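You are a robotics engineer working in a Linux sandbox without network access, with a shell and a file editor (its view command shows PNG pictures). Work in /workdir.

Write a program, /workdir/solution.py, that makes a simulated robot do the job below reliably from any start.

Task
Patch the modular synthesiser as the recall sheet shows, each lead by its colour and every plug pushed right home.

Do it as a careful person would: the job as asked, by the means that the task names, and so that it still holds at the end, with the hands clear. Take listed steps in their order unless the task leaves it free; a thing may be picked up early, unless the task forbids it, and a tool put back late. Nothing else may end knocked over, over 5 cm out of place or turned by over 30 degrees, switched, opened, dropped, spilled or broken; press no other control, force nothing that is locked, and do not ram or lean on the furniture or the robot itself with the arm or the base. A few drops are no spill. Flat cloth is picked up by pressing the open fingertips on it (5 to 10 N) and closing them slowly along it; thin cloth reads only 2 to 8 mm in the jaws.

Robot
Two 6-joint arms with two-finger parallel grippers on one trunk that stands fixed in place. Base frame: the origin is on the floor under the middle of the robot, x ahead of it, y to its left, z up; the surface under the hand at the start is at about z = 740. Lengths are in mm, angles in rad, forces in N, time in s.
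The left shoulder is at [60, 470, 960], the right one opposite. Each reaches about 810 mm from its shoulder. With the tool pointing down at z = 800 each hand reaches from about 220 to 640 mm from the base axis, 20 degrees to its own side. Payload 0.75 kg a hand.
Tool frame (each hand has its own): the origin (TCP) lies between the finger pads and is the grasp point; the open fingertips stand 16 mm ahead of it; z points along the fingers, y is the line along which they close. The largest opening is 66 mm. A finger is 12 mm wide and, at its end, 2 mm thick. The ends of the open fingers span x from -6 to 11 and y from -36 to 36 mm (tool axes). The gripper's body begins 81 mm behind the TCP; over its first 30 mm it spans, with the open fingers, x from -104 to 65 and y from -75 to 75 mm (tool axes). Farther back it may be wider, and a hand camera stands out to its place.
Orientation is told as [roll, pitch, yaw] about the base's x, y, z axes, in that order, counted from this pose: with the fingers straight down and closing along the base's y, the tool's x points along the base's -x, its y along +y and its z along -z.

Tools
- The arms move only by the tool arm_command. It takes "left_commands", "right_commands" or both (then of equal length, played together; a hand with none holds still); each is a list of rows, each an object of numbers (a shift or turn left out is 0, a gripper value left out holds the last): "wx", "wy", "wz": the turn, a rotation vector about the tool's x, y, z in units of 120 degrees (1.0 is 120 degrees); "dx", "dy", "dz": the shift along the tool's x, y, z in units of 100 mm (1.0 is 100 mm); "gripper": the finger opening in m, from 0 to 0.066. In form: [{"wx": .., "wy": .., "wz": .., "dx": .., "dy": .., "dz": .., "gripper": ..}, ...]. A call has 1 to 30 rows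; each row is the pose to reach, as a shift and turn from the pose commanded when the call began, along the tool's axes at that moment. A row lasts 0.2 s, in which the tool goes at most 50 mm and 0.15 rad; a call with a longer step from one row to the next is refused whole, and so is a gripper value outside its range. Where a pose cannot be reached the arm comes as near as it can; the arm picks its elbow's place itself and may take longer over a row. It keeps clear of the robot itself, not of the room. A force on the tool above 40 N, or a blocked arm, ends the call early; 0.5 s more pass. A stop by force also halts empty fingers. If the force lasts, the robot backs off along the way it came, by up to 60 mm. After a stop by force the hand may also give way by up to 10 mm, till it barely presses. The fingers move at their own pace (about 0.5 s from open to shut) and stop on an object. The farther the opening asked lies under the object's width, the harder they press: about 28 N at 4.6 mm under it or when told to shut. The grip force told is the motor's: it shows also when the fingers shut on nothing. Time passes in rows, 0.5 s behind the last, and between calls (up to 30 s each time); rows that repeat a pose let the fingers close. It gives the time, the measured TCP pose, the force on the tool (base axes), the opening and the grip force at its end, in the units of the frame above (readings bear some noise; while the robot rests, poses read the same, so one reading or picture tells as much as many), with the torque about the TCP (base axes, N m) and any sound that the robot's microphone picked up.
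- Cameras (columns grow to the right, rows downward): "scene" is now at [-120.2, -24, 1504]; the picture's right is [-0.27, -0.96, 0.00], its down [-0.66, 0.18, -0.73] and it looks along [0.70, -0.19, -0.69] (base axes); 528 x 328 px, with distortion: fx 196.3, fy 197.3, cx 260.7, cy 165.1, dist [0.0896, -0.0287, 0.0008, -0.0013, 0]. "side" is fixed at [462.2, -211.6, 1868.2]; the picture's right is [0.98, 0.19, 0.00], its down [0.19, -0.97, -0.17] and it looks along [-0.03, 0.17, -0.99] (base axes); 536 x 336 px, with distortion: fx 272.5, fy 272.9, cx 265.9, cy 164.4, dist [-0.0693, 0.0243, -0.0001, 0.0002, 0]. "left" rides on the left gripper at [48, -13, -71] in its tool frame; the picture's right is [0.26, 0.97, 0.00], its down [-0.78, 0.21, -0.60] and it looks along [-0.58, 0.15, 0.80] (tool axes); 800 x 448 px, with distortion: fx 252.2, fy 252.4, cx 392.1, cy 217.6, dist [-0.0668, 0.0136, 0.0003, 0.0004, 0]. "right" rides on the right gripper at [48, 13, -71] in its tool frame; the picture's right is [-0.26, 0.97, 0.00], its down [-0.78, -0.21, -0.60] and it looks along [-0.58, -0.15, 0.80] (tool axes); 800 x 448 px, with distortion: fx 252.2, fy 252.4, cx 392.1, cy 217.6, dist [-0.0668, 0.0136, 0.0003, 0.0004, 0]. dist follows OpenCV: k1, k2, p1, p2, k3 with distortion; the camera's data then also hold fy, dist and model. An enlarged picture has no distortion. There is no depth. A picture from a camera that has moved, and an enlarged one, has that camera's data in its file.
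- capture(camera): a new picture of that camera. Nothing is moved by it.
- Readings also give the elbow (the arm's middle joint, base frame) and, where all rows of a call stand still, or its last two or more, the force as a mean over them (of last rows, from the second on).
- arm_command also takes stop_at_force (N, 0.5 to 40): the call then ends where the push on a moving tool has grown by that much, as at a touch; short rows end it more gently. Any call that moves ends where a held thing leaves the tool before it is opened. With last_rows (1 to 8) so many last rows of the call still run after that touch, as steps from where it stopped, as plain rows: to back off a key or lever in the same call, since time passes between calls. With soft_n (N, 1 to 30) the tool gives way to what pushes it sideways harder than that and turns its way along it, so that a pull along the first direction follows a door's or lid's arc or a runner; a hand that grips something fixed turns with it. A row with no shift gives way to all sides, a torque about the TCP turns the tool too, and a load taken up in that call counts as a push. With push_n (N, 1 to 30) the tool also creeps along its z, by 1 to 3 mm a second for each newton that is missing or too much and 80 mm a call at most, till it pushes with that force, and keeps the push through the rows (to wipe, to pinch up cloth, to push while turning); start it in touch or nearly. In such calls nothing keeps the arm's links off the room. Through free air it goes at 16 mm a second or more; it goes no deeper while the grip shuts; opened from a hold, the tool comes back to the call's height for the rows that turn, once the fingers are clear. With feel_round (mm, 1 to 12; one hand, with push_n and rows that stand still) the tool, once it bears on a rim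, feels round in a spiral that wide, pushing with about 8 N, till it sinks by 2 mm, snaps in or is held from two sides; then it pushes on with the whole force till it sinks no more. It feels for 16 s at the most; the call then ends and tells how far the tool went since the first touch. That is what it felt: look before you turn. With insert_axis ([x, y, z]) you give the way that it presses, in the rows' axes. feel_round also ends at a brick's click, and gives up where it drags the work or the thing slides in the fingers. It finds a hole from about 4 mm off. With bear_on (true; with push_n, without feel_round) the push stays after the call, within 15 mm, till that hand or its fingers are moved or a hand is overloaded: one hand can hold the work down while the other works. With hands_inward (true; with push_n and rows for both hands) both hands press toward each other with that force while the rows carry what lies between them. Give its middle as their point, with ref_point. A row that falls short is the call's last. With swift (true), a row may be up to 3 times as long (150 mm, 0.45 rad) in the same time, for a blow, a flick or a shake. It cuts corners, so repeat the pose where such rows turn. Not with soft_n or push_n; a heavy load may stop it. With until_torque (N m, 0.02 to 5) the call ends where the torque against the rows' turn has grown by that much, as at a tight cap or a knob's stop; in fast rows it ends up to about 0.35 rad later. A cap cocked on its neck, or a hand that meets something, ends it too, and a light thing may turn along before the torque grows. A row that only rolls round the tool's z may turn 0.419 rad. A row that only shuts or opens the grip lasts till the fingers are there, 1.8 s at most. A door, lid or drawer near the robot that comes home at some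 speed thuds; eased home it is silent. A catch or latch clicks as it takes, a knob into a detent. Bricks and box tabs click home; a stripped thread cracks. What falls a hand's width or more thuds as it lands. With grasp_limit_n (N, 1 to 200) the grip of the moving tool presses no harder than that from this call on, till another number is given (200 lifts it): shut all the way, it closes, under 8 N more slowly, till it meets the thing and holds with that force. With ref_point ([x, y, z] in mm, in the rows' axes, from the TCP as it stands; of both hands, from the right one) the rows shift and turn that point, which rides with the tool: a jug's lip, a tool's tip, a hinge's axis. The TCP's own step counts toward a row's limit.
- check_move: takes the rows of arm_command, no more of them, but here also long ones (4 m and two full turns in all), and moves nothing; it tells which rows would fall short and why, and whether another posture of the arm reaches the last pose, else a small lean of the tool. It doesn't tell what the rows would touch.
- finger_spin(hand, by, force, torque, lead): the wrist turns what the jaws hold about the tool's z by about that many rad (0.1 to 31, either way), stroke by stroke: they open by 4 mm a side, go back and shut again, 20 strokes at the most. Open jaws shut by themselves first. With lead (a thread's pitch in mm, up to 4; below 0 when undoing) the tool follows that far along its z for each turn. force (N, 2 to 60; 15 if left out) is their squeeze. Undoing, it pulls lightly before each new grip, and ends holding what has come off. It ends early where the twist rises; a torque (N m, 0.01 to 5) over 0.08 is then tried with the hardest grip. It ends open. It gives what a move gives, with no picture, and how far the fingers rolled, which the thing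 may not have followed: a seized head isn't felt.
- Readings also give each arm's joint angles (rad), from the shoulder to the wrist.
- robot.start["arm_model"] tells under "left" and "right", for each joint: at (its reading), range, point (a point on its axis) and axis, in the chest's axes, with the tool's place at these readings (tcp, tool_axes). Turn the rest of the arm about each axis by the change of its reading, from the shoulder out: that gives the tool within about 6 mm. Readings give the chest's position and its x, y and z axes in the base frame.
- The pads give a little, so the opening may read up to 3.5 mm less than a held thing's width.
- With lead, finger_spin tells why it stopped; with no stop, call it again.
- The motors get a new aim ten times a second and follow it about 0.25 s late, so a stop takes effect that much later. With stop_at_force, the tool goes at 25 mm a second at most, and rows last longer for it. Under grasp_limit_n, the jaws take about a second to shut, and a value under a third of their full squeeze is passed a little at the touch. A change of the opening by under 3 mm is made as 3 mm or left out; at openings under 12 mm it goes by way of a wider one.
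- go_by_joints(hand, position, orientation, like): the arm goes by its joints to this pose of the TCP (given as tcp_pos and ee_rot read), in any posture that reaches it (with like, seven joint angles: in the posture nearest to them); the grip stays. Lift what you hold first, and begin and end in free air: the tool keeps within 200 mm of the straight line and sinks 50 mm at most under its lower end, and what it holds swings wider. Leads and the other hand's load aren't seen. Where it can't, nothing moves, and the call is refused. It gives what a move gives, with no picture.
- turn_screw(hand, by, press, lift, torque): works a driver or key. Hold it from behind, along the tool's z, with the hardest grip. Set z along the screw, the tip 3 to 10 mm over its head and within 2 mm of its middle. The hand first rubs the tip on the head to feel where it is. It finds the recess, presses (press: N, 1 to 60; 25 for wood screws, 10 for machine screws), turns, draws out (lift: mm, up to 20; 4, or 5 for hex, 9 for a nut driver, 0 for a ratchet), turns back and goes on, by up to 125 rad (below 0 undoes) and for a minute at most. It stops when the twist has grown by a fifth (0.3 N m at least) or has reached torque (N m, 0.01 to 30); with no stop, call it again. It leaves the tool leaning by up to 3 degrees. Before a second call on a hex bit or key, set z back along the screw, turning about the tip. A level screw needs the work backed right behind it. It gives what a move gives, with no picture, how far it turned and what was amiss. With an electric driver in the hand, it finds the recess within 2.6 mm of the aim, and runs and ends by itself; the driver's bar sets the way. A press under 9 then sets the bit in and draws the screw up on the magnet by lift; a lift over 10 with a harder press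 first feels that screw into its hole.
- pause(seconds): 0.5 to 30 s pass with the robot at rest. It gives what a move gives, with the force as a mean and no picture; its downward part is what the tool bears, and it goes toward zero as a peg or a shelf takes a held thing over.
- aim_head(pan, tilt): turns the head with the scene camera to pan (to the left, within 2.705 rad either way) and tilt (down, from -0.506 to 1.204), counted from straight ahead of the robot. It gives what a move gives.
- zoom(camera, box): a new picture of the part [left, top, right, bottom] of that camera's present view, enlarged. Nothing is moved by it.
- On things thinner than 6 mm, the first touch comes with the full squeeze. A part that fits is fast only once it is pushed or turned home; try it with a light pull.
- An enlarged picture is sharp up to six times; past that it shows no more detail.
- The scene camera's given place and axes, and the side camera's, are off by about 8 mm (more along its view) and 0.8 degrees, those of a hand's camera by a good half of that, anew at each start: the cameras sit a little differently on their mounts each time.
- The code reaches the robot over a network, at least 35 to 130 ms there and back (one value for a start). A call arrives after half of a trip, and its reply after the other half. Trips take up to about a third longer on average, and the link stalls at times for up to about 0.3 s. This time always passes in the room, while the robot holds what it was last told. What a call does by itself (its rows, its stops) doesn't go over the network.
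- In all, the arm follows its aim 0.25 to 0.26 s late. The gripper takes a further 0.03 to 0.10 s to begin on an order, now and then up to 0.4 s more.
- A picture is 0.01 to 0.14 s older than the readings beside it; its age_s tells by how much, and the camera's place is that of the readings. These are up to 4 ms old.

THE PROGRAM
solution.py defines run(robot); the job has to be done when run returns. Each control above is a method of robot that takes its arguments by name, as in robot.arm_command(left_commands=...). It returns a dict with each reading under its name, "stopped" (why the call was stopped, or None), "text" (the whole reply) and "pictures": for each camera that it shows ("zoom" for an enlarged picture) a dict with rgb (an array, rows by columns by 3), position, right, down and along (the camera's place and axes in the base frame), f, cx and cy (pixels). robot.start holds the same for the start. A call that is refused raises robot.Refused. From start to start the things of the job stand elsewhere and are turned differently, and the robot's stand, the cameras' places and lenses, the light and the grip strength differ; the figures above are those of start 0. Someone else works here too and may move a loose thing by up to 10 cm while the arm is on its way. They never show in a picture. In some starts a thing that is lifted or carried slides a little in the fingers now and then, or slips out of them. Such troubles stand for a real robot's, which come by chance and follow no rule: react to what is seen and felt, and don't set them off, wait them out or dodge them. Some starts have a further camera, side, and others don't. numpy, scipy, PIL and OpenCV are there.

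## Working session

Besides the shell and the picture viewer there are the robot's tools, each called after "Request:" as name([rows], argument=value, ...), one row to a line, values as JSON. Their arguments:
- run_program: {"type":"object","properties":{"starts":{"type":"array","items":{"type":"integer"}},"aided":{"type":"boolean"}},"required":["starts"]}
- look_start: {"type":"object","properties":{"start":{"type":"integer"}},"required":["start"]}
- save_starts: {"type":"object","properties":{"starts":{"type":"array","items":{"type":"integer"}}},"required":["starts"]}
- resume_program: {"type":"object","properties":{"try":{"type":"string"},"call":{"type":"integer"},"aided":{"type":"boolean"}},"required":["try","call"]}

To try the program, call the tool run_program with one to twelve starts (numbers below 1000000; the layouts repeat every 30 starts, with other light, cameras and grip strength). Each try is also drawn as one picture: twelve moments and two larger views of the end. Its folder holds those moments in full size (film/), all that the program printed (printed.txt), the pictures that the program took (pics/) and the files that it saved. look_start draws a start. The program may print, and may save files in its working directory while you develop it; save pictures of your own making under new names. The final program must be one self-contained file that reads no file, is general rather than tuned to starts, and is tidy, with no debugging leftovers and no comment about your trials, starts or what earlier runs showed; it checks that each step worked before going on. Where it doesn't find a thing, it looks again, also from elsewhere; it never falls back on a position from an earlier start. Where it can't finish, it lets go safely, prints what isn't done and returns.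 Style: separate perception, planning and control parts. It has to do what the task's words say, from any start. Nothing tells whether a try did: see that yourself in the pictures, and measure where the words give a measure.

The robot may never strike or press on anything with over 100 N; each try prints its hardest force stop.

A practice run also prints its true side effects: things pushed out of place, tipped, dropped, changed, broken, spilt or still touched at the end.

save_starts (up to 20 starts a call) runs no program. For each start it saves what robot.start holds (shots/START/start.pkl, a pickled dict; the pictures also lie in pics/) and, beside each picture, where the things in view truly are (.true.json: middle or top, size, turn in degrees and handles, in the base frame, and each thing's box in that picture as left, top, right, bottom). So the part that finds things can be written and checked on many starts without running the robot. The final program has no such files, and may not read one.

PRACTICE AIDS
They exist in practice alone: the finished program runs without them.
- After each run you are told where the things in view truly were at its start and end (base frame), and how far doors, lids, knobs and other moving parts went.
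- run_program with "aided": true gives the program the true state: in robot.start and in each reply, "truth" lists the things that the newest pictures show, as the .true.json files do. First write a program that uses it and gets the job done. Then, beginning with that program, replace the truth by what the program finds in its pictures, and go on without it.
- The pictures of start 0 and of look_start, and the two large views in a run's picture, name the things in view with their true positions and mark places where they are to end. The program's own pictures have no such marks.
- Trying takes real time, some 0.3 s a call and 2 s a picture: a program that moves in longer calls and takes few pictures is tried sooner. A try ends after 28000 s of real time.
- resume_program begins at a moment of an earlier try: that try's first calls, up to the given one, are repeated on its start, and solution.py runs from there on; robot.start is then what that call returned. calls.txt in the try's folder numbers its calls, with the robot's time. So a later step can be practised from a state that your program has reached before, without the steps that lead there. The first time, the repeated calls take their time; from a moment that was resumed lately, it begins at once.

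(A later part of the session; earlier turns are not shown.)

```bash
cd /workdir && cat src/o_hands.py | tail -n +251
```

```text
            cable = (cable_balls(giver.plug(give), seated) if seated else dangling_balls(giver.plug(give)))[2:]
            return (squeeze(min(way, self.room.clearance(body), self.room.clearance(giver.balls(away))), 10.0, 60.0)
                    + squeeze(min(apart(bare, balls) for balls in bodies), 3.0, 10.0)
                    + squeeze(min(apart(bare[FINGERS:], balls[FINGERS:]) for balls in bodies), 15.0, 50.0)
                    + squeeze(min(apart(cable, balls) for balls in (bare, *bodies)), -100.0, 15.0) * 20)

        give, tool, grip = self.choose(options, crush, f"pass the {self.lead} plug on")
        note("handover", giver.plug(give).at(45.0), giver.plug(give).axis)
        self.carry(giver, give)
        self.check_grip(giver)
        self.travel({taker: taker.model.posture(backed(tool, STAND_OFF))}, gap=OPENING)
        self.close_in(taker, self.see(taker, giver.plug(), 5.0), grip)
        self.let_go(giver)
        self.check_grip(taker)
        self.rest(giver)

    def let_go(self, hand, opening=OPENING, length=60.0):
        """Opens the fingers, and draws them back as far as there is room."""
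        self.rig.grip(hand, opening, rows=1)
        hand.held = None
        least = min(self.clearance({hand: hand.joints}) - 3.0, 3.0)
        for goal in (backed(hand.pose, share * length) for share in (1.0, 0.7, 0.4)):
            if (path := hand.model.line(hand.joints, goal)) and self.clearance({hand: path[-1]}) > least:
                if not self.rig.follow({hand: path}, 120.0):
                    self.glide(hand, goal)
                break

    def lay_down(self, hand):
        """Lowers a lead that dangles from the hand onto the desk beside the synthesiser."""
        y = np.clip(self.room.panel[1, 3] - hand.model.sign * 330.0, -520.0, 420.0)
        for x, z in ((480.0, 1200.0), (430.0, 1000.0), (360.0, 860.0), (340.0, 790.0)):
            postures = [hand.model.posture(pose(tool_axes(0.0, tilt, 0.0), [x, y, z])) for tilt in (0.0, 0.4, 0.8, 1.2)]
            options = [(number, joints) for number, joints in enumerate(postures) if joints is not None]
            self.carry(hand, *self.choose(options, lambda joints: squeeze(self.clearance({hand: joints}), 5.0, 10.0),
                                          "lay the lead down"))

    def wait_posture(self, hand, inserter, postures):
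        """Where a hand can keep its plug while the other goes through some postures with the lead's other plug."""
        plugs, bodies = [inserter.plug(joints) for joints in postures], [inserter.balls(joints) for joints in postures]
        options, now, tools = [], hand.plug(), [inserter.model.true_pose(joints) for joints in postures]
        for _ in range(500):
            axis = unit(now.axis + 0.5 * self.rng.normal(size=3))
            end = plugs[-1].at(PLUG_LENGTH) + self.rng.uniform([-150.0, -240.0, 100.0], [180.0, 240.0, 300.0])
            plug = Plug(end - PLUG_LENGTH * axis, axis)
            cost = (squeeze(min(slack(plug, other) for other in plugs), 15.0, 50.0)
                    + np.mean([(snare(tool, other, plug) / 40.0) ** 2 for tool, other in zip(tools, plugs)])
                    + 0.5 * (1.0 + axis @ unit(end - plugs[-1].at(PLUG_LENGTH + 100.0))))
            if cost < 5.0:
                options += [(cost + strain(hand.model, joints) + 0.3 * distance(joints, hand.joints), joints)
                            for joints, _ in carries(hand.model, hand.held, plug, 20)]

        def crush(joints):
            body = hand.balls(joints)
            cable = min(apart(cable_balls(hand.plug(joints), plug)[2:-4], np.vstack([body, other]))
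                        for plug, other in zip(plugs, bodies))
            return (squeeze(min(self.room.clearance(body), *(apart(body, other) for other in bodies)), 20.0, 70.0)
                    + 20 * squeeze(cable, -100.0, 15.0))

        return self.choose(options, crush, "hold the lead's other end")[0]

    def choose_entry(self, hand, jack, held):
        """The tool pose in which the hand holds a plug seated in this jack."""
        others = self.room.seated_balls(set(self.room.seated) - {jack})
        options = [(cost + crowding(apart(balls, others)) + brushing(apart(balls, self.room.cables))
                    + sum(angle_between(tool[:3, 2], tried) < 0.3 for tried in self.tried_entries[hand.side, jack]), tool)
                   for tool, cost, balls in entries(hand.model, self.room, jack, held)]
        return self.choose(options, lambda tool: 0.0, f"reach {JACK_NAMES[jack]}")[0]

    def see_jack(self, hand, jack):
        """The mouth of a jack, from its ring or, if a cable hides that, from the markings round it."""
        for _ in range(2):
            mouth, share = fit_jack(self.rig.look(hand, self.room.jack(jack)[None], 30.0), self.room.panel, jack)
            note(f"jack {share:.2f}", mouth - self.room.jack(jack))
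            if share > 0.4 and distance(mouth, self.room.jack(jack)) < 8.0:
                return mouth
            if (panel := self.check_panel(hand, 6.0)) is not None:
                return apply(panel, JACKS[jack])
            self.glide(hand, shifted(hand.pose, 12.0 * UP))
        raise Setback(f"{JACK_NAMES[jack]} does not show where it should")

    def insert(self, hand, jack):
        """Pushes the held plug home in a jack; the lead's other plug is seated, or in the other hand."""
        home = self.choose_entry(hand, jack, hand.held)
        postures = [hand.model.posture(tool) for tool in (shifted(home, (PIN_LENGTH + OVER_JACK) * UP), withdrawn(home), home)]
        note("azimuth", round(np.degrees(np.arctan2(home[1, 2], home[0, 2]))), hand.model.posture(home))
        other, goals = self.other(hand), {hand: postures[0]}
        if other.held is None:
            self.rest(other)
        else:
            goals[other] = self.wait_posture(other, hand, postures)
        self.travel(goals, 160.0)
        for holder in goals:
            self.check_grip(holder)
        self.check_panel(hand)
        if not fit_to_push(hand.held):
            raise Setback(f"the {self.lead} plug has slid in the fingers")
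        self.tried_entries[hand.side, jack].append(home[:3, 2])
        try:
            self.glide(hand, realigned(home, hand.held, Plug(self.room.jack(jack) + 16.0 * UP, UP)))
            mouth = self.see_jack(hand, jack)
            self.check_grip(hand, with_pin=False)
            if self.tries(jack) > 1:
                self.sidestep(hand, mouth, self.tries(jack))
            self.find_hole(hand, mouth)
            snapped = self.press(hand, mouth)
            if not snapped and (self.tries(jack) < MOST_ENTRIES or hand.plug().tip[2] > mouth[2] - PIN_LENGTH / 2):
                raise Setback(f"the {self.lead} plug did not go home in {JACK_NAMES[jack]}")
        except Setback:
            if hand.held is not None:
                self.draw_out(hand, jack)
            raise
        self.note_seated(jack, snapped)
        self.withdraw(hand)

    def tries(self, jack):
        return sum(len(self.tried_entries[side, jack]) for side in SIDES)

    def sidestep(self, hand, mouth, number):
        """Brings the pin down beside its jack: a cable that leans on the pin gets caught under the barrel, so change sides."""
        for angle in 2.4 * (number + np.arange(5)):
            stops = [realigned(hand.pose, hand.held, Plug(mouth + aside * heading(angle) + height * UP, UP))
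                     for aside, height in ((0.0, 45.0), (14.0, 45.0), (14.0, 4.0), (0.0, 4.0))]
            if apart(hand.balls(hand.line_to(stops[2])[-1]), self.room.plugs) > 2.0:
                note("sidestep", heading(angle))
                self.rig.ease(hand, stops)
                return

    def note_seated(self, jack, snapped):
        self.room.set_seated(jack, self.lead)
        self.loose = self.loose - {jack} if snapped else self.loose | {jack}

    def withdraw(self, hand):
        """Eases off a plug in a jack, lets go of it, and leaves the panel straight upward."""
        if hand.held is not None:
            self.rig.bear(hand, -UP, 1, 12)
        goal = withdrawn(hand.pose)
        self.let_go(hand, 24.0, 45.0)
        self.glide(hand, goal)

    def grasp_seated(self, hand, jack):
        """Takes hold of the plug that stands in a jack."""
        home = self.choose_entry(hand, jack, PUSH_GRIP)
        self.rest(self.other(hand))
        self.travel({hand: hand.model.posture(withdrawn(home))}, gap=24.0)
        self.check_panel(hand)
        try:
            self.glide(hand, backed(home, 45.0))
            plug = self.see_standing(hand, self.lead, self.room.jack(jack))
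            if plug is None:
                self.check_panel(hand, 3.0)
                if self.looks_empty(hand, jack):
                    self.room.set_seated(jack, None)
                raise Setback(f"the {self.lead} plug does not show in {JACK_NAMES[jack]}")
            self.settle(hand, realigned(home, PUSH_GRIP, Plug(plug.at(BARREL_SPOT) - BARREL_SPOT * UP, UP)))
            self.shut_on(hand, plug, PUSH_GRIP, False)
        except Setback:
            self.tried_entries[hand.side, jack].append(home[:3, 2])
            self.withdraw(hand)
            raise

    def looks_empty(self, hand, jack):
        mouth, share = fit_jack(self.rig.look(hand, self.room.jack(jack)[None], 30.0), self.room.panel, jack)
        note(f"empty? {share:.2f}", mouth - self.room.jack(jack))
        return share > 0.5 and distance(mouth, self.room.jack(jack)) < 6.0

    def see_standing(self, hand, colour, mouth):
        return standing_plug(self.rig.look(hand, mouth + np.outer([0.0, 70.0], UP), 12.0), colour, mouth)

    def unplug(self, hand, jack):
        """Pulls a plug; unless the lead's other one is seated, raises it till that hangs free."""
        self.grasp_seated(hand, jack)
        self.draw_out(hand, jack)
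        self.check_grip(hand)
        if not self.seated_end():
            self.lift(hand)

    def reseat(self, hand, jack):
        """Pushes home a plug that stands proud in its jack."""
        self.grasp_seated(hand, jack)
        try:
            self.press(hand, self.room.jack(jack))
        finally:
            self.withdraw(hand)

    def find_hole(self, hand, mouth):
        """Probes lightly till the pin slips into the jack."""
        view_line, misses = unit((mouth - apply(hand.pose, hand.model.mount[:3, 3]))[:2]), []
        for _ in range(8):
            hover = realigned(hand.pose, hand.held, Plug(mouth + next_probe(misses, view_line) + 2.5 * UP, UP))
            self.settle(hand, hover, 1.3)
            offset, tips = hand.offset(), []
            while len(tips) < 3 or tips[-1][2] < tips[-2][2] - 0.3:
                self.rig.ease(hand, [shifted(hover, (hand.pose[2, 3] - hover[2, 3] - 4.5) * UP)], 40.0, offset)
                tips.append(hand.plug().tip - mouth)
                note("probe", tips[-1], hand.force)
                if tips[-1][2] < -IN_HOLE:
                    return
            if tips[-1][2] < -IN_HOLE / 3:
                self.rig.bear(hand, -UP, 8, 6)
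                note("deep probe", hand.plug().tip - mouth, hand.force)
                if (hand.plug().tip - mouth)[2] < -IN_HOLE:
                    return
            misses.append(tips[-1][:2])
            self.rig.ease(hand, [shifted(hand.pose, 5.0 * UP)], 40.0, offset)
        raise Setback(f"the {self.lead} plug does not find the hole")

    def press(self, hand, mouth):
        """Pushes the held plug down, harder and harder while it moves; tells whether it was heard to snap home."""
        snaps, proud = self.rig.sounds["snap"], np.inf
        for force in (8, 14, 19, 24, 29, 30, 30, 30):
            went_on = self.rig.bear(hand, -UP, force)
            before, proud = proud, hand.plug().at(PIN_LENGTH)[2] - mouth[2]
            note(f"push {force} {proud:.1f}", hand.force, self.rig.sounds["snap"] > snaps)
            stuck = (force > 10 and proud > (23.0 if force < 15 else 20.0)) or (force == 30 and before - proud < 0.7)
            if self.rig.sounds["snap"] > snaps or not went_on or stuck or proud < -8.0:
                break
        return self.rig.sounds["snap"] > snaps

    def draw_out(self, hand, jack):
        """Twists and pulls the held plug up out of its jack and raises it, or else leaves it there."""
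        pulls = 0
        while hand.plug().tip[2] < PANEL_Z - 10.0 and pulls < 7:
            if not pulls:
                self.rig.bear(hand, -UP, 1, 12)
            pulls += 1
            self.rig.bear(hand, UP, min(2 + 6 * pulls, 30), 9, twist=0.08)
            note(f"pull {pulls}", hand.plug().tip[2] - PANEL_Z, hand.force)
        if pulls and (hand.plug().tip[2] < PANEL_Z - 10.0 or hand.gap < BARREL_GAP - 3.0):
            self.note_seated(jack, False)
            self.withdraw(hand)
            raise Setback(f"the {self.lead} plug was not drawn out of {JACK_NAMES[jack]}")
        self.room.set_seated(jack, None)
        self.glide(hand, shifted(hand.pose, (PANEL_Z + OVER_JACK - hand.plug().tip[2]) * UP), 60.0)
```

```bash
cd /workdir && cat src/p_job.py src/k_room.py
```

```text
# --------------------------------------------------------------------------------------------------
# The job: lead by lead
# --------------------------------------------------------------------------------------------------

PIN_GRIPS = [gripped(PIN_SPOT, slant, 7.0) for slant in (-70, -90, -110)]
MOST_STEPS = 30  # with one lead; it takes about five if all goes well
DOUBTFUL, PROUD = 4.5, 5.3  # heights above its jack at which a plug's barrel is looked at again, and pushed again
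MOST_ROUNDS = 5  # of patching and inspecting


class Patcher(Handler):
    """The whole job: read the sheet, patch lead by lead, and inspect the result."""

    def __init__(self, robot):
        super().__init__(robot)
        self.patch, self.planner, self.picker = {}, None, None
        self.stock, self.steps = {}, collections.Counter()
        self.lifted, self.snagged = set(), set()  # leads that have been picked up, and those that were held back then
        self.proud = set()  # jacks whose plugs were seen to stand too high

    def replan(self):
        self.planner = Planner([hand.model for hand in self.hands], self.room, self.patch, self.tried_entries)

    def prepare(self):
        self.calibrate_arms()
        self.patch = self.read_patch()
        self.replan()

    def open_leads(self):
        return [colour for colour in self.patch if self.steps[colour] < MOST_STEPS
                and (len(self.room.jacks_of(colour)) < 2 or self.to_redo(colour))]

    def to_redo(self, colour):
        """The jacks in which a lead's plug sits without having snapped home."""
        return [jack for jack in self.room.jacks_of(colour) if jack in self.loose and self.tries(jack) < MOST_ENTRIES]

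    def take_stock(self, side, thorough):
        self.rest(self.other(self.rig.hands[side]))
        self.stock[side] = self.survey(side, self.open_leads(), thorough)
        note("lying", side, {colour: [plug.at(45.0).round().astype(int).tolist() for plug in plugs] for colour, plugs in self.stock[side].plugs.items()},
             {colour: round(float(self.stock[side].hindrance(colour)), 1) for colour in self.stock[side].plugs})

    def pinched(self, stock, colour):
        """Whether a lead is likely to be caught under the synthesiser; less speaks for that once it has resisted."""
        return any(self.room.runs_under_case(plug, 30.0 if colour in self.snagged else -6.0) for plug in stock.plugs[colour])

    def choose_lead(self):
        """Settles which lead comes next, and which hand picks it up; tells whether there is one."""
        if begun := [colour for colour in self.open_leads() if self.room.jacks_of(colour)]:
            self.lead = begun[0]
            return True
        pickers = {}
        for thorough in (False, True):
            if len(pickers) < len(self.open_leads()):
                for side in SIDES:
                    if thorough or side not in self.stock:
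                        self.take_stock(side, thorough)
                pickers = {colour: SIDES[number] for number in self.rng.permutation(2)
                           for colour in self.stock[SIDES[number]].plugs if colour in self.open_leads()}
        if pickers:
            delays = {colour: 0.3 * self.steps[colour] - 4.0 * (colour in self.lifted) + self.stock[side].hindrance(colour)
                      - 0.7 * self.pinched(self.stock[side], colour) for colour, side in pickers.items()}
            self.lead = self.planner.next_lead(self.room.seated, pickers, delays)
            self.picker = self.rig.hands[pickers[self.lead]]
        return bool(pickers)

    def plan(self, settled):
        """The cost and the steps (hand, jack) that finish the lead, with these hands among its pushers."""
        cost, steps = self.planner.lead_plan(self.lead, set(self.room.seated), self.picker.side, [hand.side for hand in settled])
        return cost, [(self.rig.hands[side], jack) for side, jack in steps]

    def hand_for(self, jack):
        """The hand that gets best at the plug in a jack."""
        return min(self.hands, key=lambda hand: self.planner.entry_cost(hand.side, jack, set(self.room.seated) - {jack}))

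    def pick_lead(self):
        """Picks the lead up by a pin if the other hand is to push that plug, else by a barrel."""
        stock = self.stock.pop(self.picker.side)
        plugs = stock.plugs[self.lead]
        costs = {PIN_SPOT: self.plan([self.other(self.picker)])[0], BARREL_SPOT: self.plan([self.picker])[0] + 0.3}
        spots = [(cost - min(costs.values()), plug, spot) for plug in plugs for spot, cost in costs.items()]
        if pinched := self.pinched(stock, self.lead):
            spots = [(abs(apply(inverse(self.room.panel), plug.at(PLUG_LENGTH))[1]) / 10, plug, BARREL_SPOT) for plug in plugs]
        self.rest(self.other(self.picker))
        variety = min(self.steps[self.lead] - 1.0, 6.0)
        self.pick(self.picker, [(cost + 3.0 * stock.clutter(self.lead, plug, spot) + variety * self.rng.random(), plug, spot)
                                for cost, plug, spot in spots])
        self.lifted.add(self.lead)
        over_desk = self.picker.line_to(shifted(self.picker.pose, 20.0 * UP))[-1]
        try:
            self.raise_plug(self.picker, 20.0 if pinched else 110.0)
            if pinched:
                self.drag_free(self.picker)
            self.lift(self.picker)
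        except Stopped:
            self.snagged.add(self.lead)
            self.check_grip(self.picker)
            self.travel({self.picker: over_desk}, 120.0)
            self.let_go(self.picker)
            raise

    def advance(self):
        """The next step with the lead, from how it is held and seated now."""
        holders, seated = self.holders(), self.room.jacks_of(self.lead)
        steps = self.plan([self.other(hand) if by_pin(hand.held) else hand for hand in holders])[1]
        pushers = {hand for hand, _ in steps}
        ready = [(hand, jack) for hand, jack in steps if hand in holders and fit_to_push(hand.held)
                 and any(entries(hand.model, self.room, jack, hand.held))]
        note("plan", self.lead, [(hand.side, jack) for hand, jack in steps])
        if not holders and not seated:
            self.pick_lead()
        elif not holders:
            jack = (self.to_redo(self.lead) + seated)[0]
            self.unplug(self.hand_for(jack), jack)
        elif ready and (seated or len(holders) == 2):
            self.insert(*ready[0])
        elif len(holders) == 2:
            self.let_go(min(holders, key=lambda hand: by_pin(hand.held)))
        else:
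            holder, taker = holders[0], self.other(holders[0])
            if not seated and taker in pushers and (fit_to_push if holder in pushers else by_pin)(holder.held):
                self.rest(taker)
                self.hang(holder)
                self.check_grip(holder)
                self.take(taker, next(jack for hand, jack in steps if hand is taker))
            else:
                self.hand_over(holder, [PUSH_GRIP] if by_pin(holder.held) else PIN_GRIPS)

    def release(self, hand):
        """Frees a hand; a lead that nothing else holds is laid down first."""
        if hand.gap > 2.0 and self.holders() == [hand] and not self.seated_end():
            with attempt():
                self.rest(self.other(hand))
                self.lay_down(hand)
        with attempt():
            self.let_go(hand)

    def clear_away(self, hand):
        """Takes an empty hand back to its rest, by way of a straight move back or up if need be."""
        for move in (lambda: None, lambda: self.let_go(hand, max(hand.gap, 24.0)),
                     lambda: self.glide(hand, shifted(hand.pose, 60.0 * UP))):
            with attempt():
                move()
                self.rest(hand)
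                return

    def recover(self):
        """After a setback: sees what the hands still hold, and takes the empty ones out of the way."""
        for hand in self.holders():
            try:
                self.check_grip(hand)
            except Setback as setback:
                print("setback:", setback)
                self.release(hand)
        for hand in self.hands:
            if hand.held is None and distance(hand.joints, self.rest_posture(hand)) > 0.1:
                with attempt():
                    self.let_go(hand, max(hand.gap, 24.0))
                self.clear_away(hand)
        self.replan()

    def free_hands(self):
        for hand in self.holders():
            self.release(hand)
        with attempt():
            self.rest(*self.hands)
        for hand in self.hands:
            self.clear_away(hand)

    def patch_lead(self):
        """Works on the chosen lead till it is patched, or back on the desk."""
        setbacks = 0
        while self.lead in self.open_leads():
            self.steps[self.lead] += 1
            try:
                self.advance()
            except Setback as setback:
                print("setback:", setback)
                snapshot(self, "setback")
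                setbacks += 1
                for hand in self.hands:
                    self.failed_poses[hand.side, self.lead].append(hand.pose)
                self.recover()
                if not self.seated_end() and (setbacks > 5 or not self.holders()):
                    self.stock.clear()
                    break
        self.free_hands()
        snapshot(self, self.lead)

    def inspect(self):
        """Looks at the plugs from several sides; notes which stand proud, and which jacks are empty after all."""
        heights, empty = {jack: [] for jack in self.room.seated}, collections.Counter()
        for azimuth, hand in itertools.product((20.0, 60.0, -10.0), self.hands):
            doubtful = [jack for jack in heights if np.median(heights[jack] or np.inf) > DOUBTFUL]
            if not doubtful:
                break
            with attempt():
                self.rest(self.other(hand))
                self.go_look(hand, np.array([self.room.jack(jack) + 20.0 * UP for jack in doubtful]),
                             hand.model.sign * (azimuth + np.array([-8, 0, 8])), (25, 35, 45), range(-45, 46, 15), (230, 280, 330))
                self.check_panel(hand, 4.0)
                for jack in doubtful:
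                    mouth = self.room.jack(jack)
                    if in_sight(hand.model, hand.pose, mouth + 20.0 * UP):
                        if plug := self.see_standing(hand, self.room.seated[jack], mouth):
                            heights[jack].append(plug.at(PIN_LENGTH)[2] - mouth[2])
                        else:
                            empty[jack] += self.looks_empty(hand, jack)
        note("inspected", {jack: np.round(found, 1).tolist() for jack, found in heights.items()}, dict(empty))
        self.proud = {jack for jack in heights if np.median(heights[jack] or 0.0) > PROUD}
        for jack in heights:
            if empty[jack] and not heights[jack]:
                self.room.set_seated(jack, None)

    def undone(self):
        """What is still to do, in words."""
        if not self.patch:
            return ["the patch is not known, so no lead is plugged in"]
        return [f"the {colour} plug is not home in {JACK_NAMES[jack]}" for colour, jacks in self.patch.items()
                for jack in jacks if jack not in self.room.seated or jack in self.proud | self.loose]

    def work(self):
        for _ in range(MOST_ROUNDS):
            with attempt():
                if not self.patch:
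                    self.prepare()
                while self.choose_lead():
                    self.patch_lead()
                for jack in self.proud & set(self.room.seated):
                    self.lead = self.room.seated[jack]
                    with attempt():
                        self.reseat(self.hand_for(jack), jack)
                self.inspect()
                if not self.undone():
                    return
            self.stock.clear()
            self.free_hands()


def run(robot):
    patcher = Patcher(robot)
    try:
        patcher.work()
    finally:
        patcher.free_hands()
        print("\n".join(f"not done: {item}" for item in patcher.undone()) or "The synthesiser is patched.")
# --------------------------------------------------------------------------------------------------
# Planning: what the arms must keep clear of (a body is a set of balls: x, y, z, radius)
# --------------------------------------------------------------------------------------------------

FINGER_BALLS = np.array([(3.0, 1.0, 12.5, 3.0), (4.5, 2.5, 3.0, 4.0), (7.0, 5.0, -9.0, 6.0), (11.0, 8.0, -24.0, 9.0),
                         (16.0, 12.0, -42.0, 12.0), (16.0, 14.0, -62.0, 14.0)])
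BODY_BALLS = np.array([(x, y, -96.0, 16.0) for x in (-12.0, 12.0) for y in (-60.0, -30.0, 0.0, 30.0, 60.0)]
                      + [(-82.0, y, -120.0, 28.0) for y in (-8.0, 8.0)]
                      + [(-45.0, 0.0, -122.0, 20.0), (0.0, 0.0, -130.0, 36.0), (0.0, 0.0, -170.0, 36.0)])
FINGER_END, FINGERS = 8, 24  # so many of a hand's first balls make up the ends of its fingers, and the whole fingers
NO_BALLS = np.zeros((0, 4))
FAR = 5000.0
CASE_LOW, CASE_HIGH = np.array([-70.0, -181.0, -FAR]), np.array([108.0, 181.0, 0.0])  # in the panel frame
CABLE_GIVE = 10.0  # a cable may be brushed so far aside


@functools.lru_cache(maxsize=None)
def hand_balls(sign, gap):
    """The gripper in its tool frame, fingertips first."""
    fingers = [ball * [x, y, 1, 1] + [0, y * gap / 2, 0, 0] for ball in FINGER_BALLS for x in (-1, 1) for y in (-1, 1)]
    return np.vstack([fingers, BODY_BALLS, [(52.0, 13.0 * sign, -88.0, 18.0)]])


def moved_balls(matrix, balls):
    return np.c_[apply(matrix, balls[:, :3]), balls[:, 3]]


def rod(start, end, radius, count):
    return np.c_[np.linspace(start, end, count), np.full(count, radius)]


def plug_balls(plug, first=3.0, last=PLUG_LENGTH):
    along = np.arange(first, last, 7.0)
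    return np.c_[plug.at(along), np.interp(along, *PROFILE.T)]


def cable_balls(first, second):
    """Roughly how the cable arches between two plugs."""
    share = np.linspace(0.0, 1.0, 24)[:, None]
    blends = np.c_[(1 - share) ** 3, 3 * share * (1 - share) ** 2, 3 * share ** 2 * (1 - share), share ** 3]
    for reach in np.arange(40.0, 240.0, 20.0):
        curve = blends @ np.r_[first.at(PLUG_LENGTH + np.array([0, reach])), second.at(PLUG_LENGTH + np.array([reach, 0]))]
        if distance(curve[1:], curve[:-1]).sum() > CABLE_LENGTH - 15.0:
            break
    return np.c_[curve, np.full(len(curve), 3.0)]


def dangling_balls(held):
    """How a lead's cable and other plug hang from a held plug."""
    out, lengths = heading(math.atan2(held.axis[1], held.axis[0])), np.linspace(0.0, CABLE_LENGTH + PLUG_LENGTH, 30)
    slopes = 4 * np.arctan(math.tan(angle_between(held.axis, -UP) / 4) * np.exp(-(lengths[1:] - lengths[1] / 2) / CABLE_BEND))
    curve = held.at(PLUG_LENGTH) + np.cumsum(np.outer(np.sin(slopes), out) - np.outer(np.cos(slopes), UP), axis=0) * lengths[1]
    return np.c_[curve, np.full(len(curve), 3.0)]


def hanging_plug(held):
    return Plug(dangling_balls(held)[-1, :3], UP)


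def arm_balls(model, joints, gap, load=NO_BALLS):
    """An arm from its fingertips to its elbow, with what it holds (given in the tool frame)."""
    elbow, wrist, tool = model.chain(joints + model.offsets)
    hand = moved_balls(tool, np.vstack([hand_balls(model.sign, round(gap)), load]))
    return moved_balls(model.base, np.vstack([hand, rod(wrist, elbow, 38.0, 7)]))


def apart(balls, others):
    """The least gap between two bodies."""
    return (cdist(balls[:, :3], others[:, :3]) - balls[:, 3:] - others[:, 3]).min() if len(others) else np.inf


class Block:
    def __init__(self, low, high, frame=np.eye(4)):
        self.middle, self.half = np.add(low, high) / 2, np.subtract(high, low) / 2
        self.into = inverse(frame)

    def gap(self, balls):
        beyond = np.abs(apply(self.into, balls[:, :3]) - self.middle) - self.half
        return (np.linalg.norm(np.maximum(beyond, 0), axis=1) + np.minimum(beyond.max(axis=1), 0) - balls[:, 3]).min()


class Room:
    """The furniture, and what is known so far of the things on the desk."""

    def __init__(self):
        self.panel = self.sheet = None
        self.seated, self.plugs, self.cables = {}, NO_BALLS, NO_BALLS
        self.blocks = {"stand": Block((-FAR, -FAR, 0), (200, FAR, 835)),
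                       "wall": Block((-FAR, -FAR, 0), (FAR, -690, FAR)),
                       "partition": Block((900, -FAR, 0), (FAR, FAR, FAR)),
                       "synthesiser": Block((0, -400, 0), (FAR, 400, 830)),
                       "sheet": Block((540, -400, 0), (FAR, 400, 1000))}

    def set_panel(self, panel):
        self.panel = panel
        self.blocks["synthesiser"] = Block(CASE_LOW, CASE_HIGH, panel)
        self.blocks["knobs"] = Block((72, -155, -FAR), (98, 155, 22), panel)
        self.set_seated(None, None)

    def set_sheet(self, sheet):
        """The sheet's face, and the prop behind it."""
        height, width = SHEET_HALF_SIZE
        self.sheet = sheet
        self.blocks["sheet"] = Block((-height, -width, -200.0), (height, width, 2.0), sheet)

    def jack(self, number):
        return apply(self.panel, JACKS[number])

    def runs_under_case(self, plug, margin):
        """Whether the cable of a plug on the desk heads in under the synthesiser, or to within a margin of it."""
        spots = apply(inverse(self.panel), plug.at(PLUG_LENGTH + np.arange(0.0, 170.0, 5.0)))
        return np.all((spots > CASE_LOW - margin) & (spots < CASE_HIGH + margin), axis=1).any()

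    def foot_of_case(self, plug):
        """The point at the foot of the synthesiser that a plug's cable heads for."""
        spots = apply(inverse(self.panel), plug.at(PLUG_LENGTH + np.arange(0.0, 300.0, 5.0)))
        nearest = np.clip(spots, CASE_LOW, CASE_HIGH)
        return np.r_[apply(self.panel, nearest[np.argmin(distance(spots[:, :2], nearest[:, :2]))])[:2], TABLE_Z + 5.0]

    def plug_in(self, jack):
        return Plug(self.jack(jack) - PIN_LENGTH * UP, UP)

    def seated_balls(self, jacks):
        """The plugs in these jacks, with the stiff start of their cables."""
        return np.vstack([NO_BALLS] + [plug_balls(self.plug_in(jack), 36.0, 100.0) for jack in jacks])

    def jacks_of(self, colour):
        return [jack for jack in self.seated if self.seated[jack] == colour]

    def set_seated(self, jack, colour):
        """Notes which lead sits in a jack; None for an empty one."""
        self.seated = {number: lead for number, lead in {**self.seated, jack: colour}.items() if lead}
        self.plugs = self.seated_balls(self.seated)
        self.cables = np.vstack([NO_BALLS] + [cable_balls(*map(self.plug_in, self.jacks_of(lead)))
                                              for lead in COLOURS if len(self.jacks_of(lead)) == 2])

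    def clearance(self, balls, skip=()):
        gaps = [block.gap(balls) for name, block in self.blocks.items() if name not in skip]
        if "desk" not in skip:
            gaps.append((balls[:, 2] - balls[:, 3]).min() - TABLE_Z)
        if "plugs" not in skip:
            gaps += [apart(balls, self.plugs), max(apart(balls, self.cables), -5.0) + CABLE_GIVE]
        return min(gaps)


def find_route(start, goal, clearance, valid, rng, wanted=30.0, tries=200):
    """Postures from start to goal (joint vectors of one or both arms) that keep clear, or None."""
    def spread(corners):
        legs = [np.linspace(a, b, int(np.abs(b - a).max() / 0.05) + 2)[1:] for a, b in zip(corners, corners[1:])]
        return np.vstack(legs)

    def rate(vias):
        path = spread([start, *vias, goal])
        gaps = np.array([clearance(joints) for joints in path])
        due = np.minimum(np.minimum(ends[0] + 150 * distance(path, start), ends[1] + 150 * distance(path, goal)), wanted)
        lack = np.maximum(due - gaps, 0.0)
        unsafe = np.any(gaps < np.minimum(ends[0] - 2.0 + 20 * distance(path, start), 4.0))
        return distance(path[1:], path[:-1]).sum() + np.sum((lack / 15.0) ** 2) + 5.0 * unsafe, lack.max(), unsafe, path

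    ends = clearance(start), clearance(goal)
    if ends[1] < 4.0:
        return None
    vias = np.linspace(start, goal, 4)[1:3]
    best = rate(vias)
    for _ in range(tries):
        if best[1] < 0.3 * wanted and not best[2]:
            break
        shifts = rng.normal(size=(1, len(start))) * rng.choice([0.08, 0.2, 0.45]) * (rng.random(len(start)) < 0.5)
        other = vias + shifts * [[[1], [0]], [[0], [1]], [[1], [1]]][rng.integers(3)]
        if all(map(valid, other)) and (rating := rate(other))[0] < best[0]:
            vias, best = other, rating
    return None if best[2] else best[3]
```

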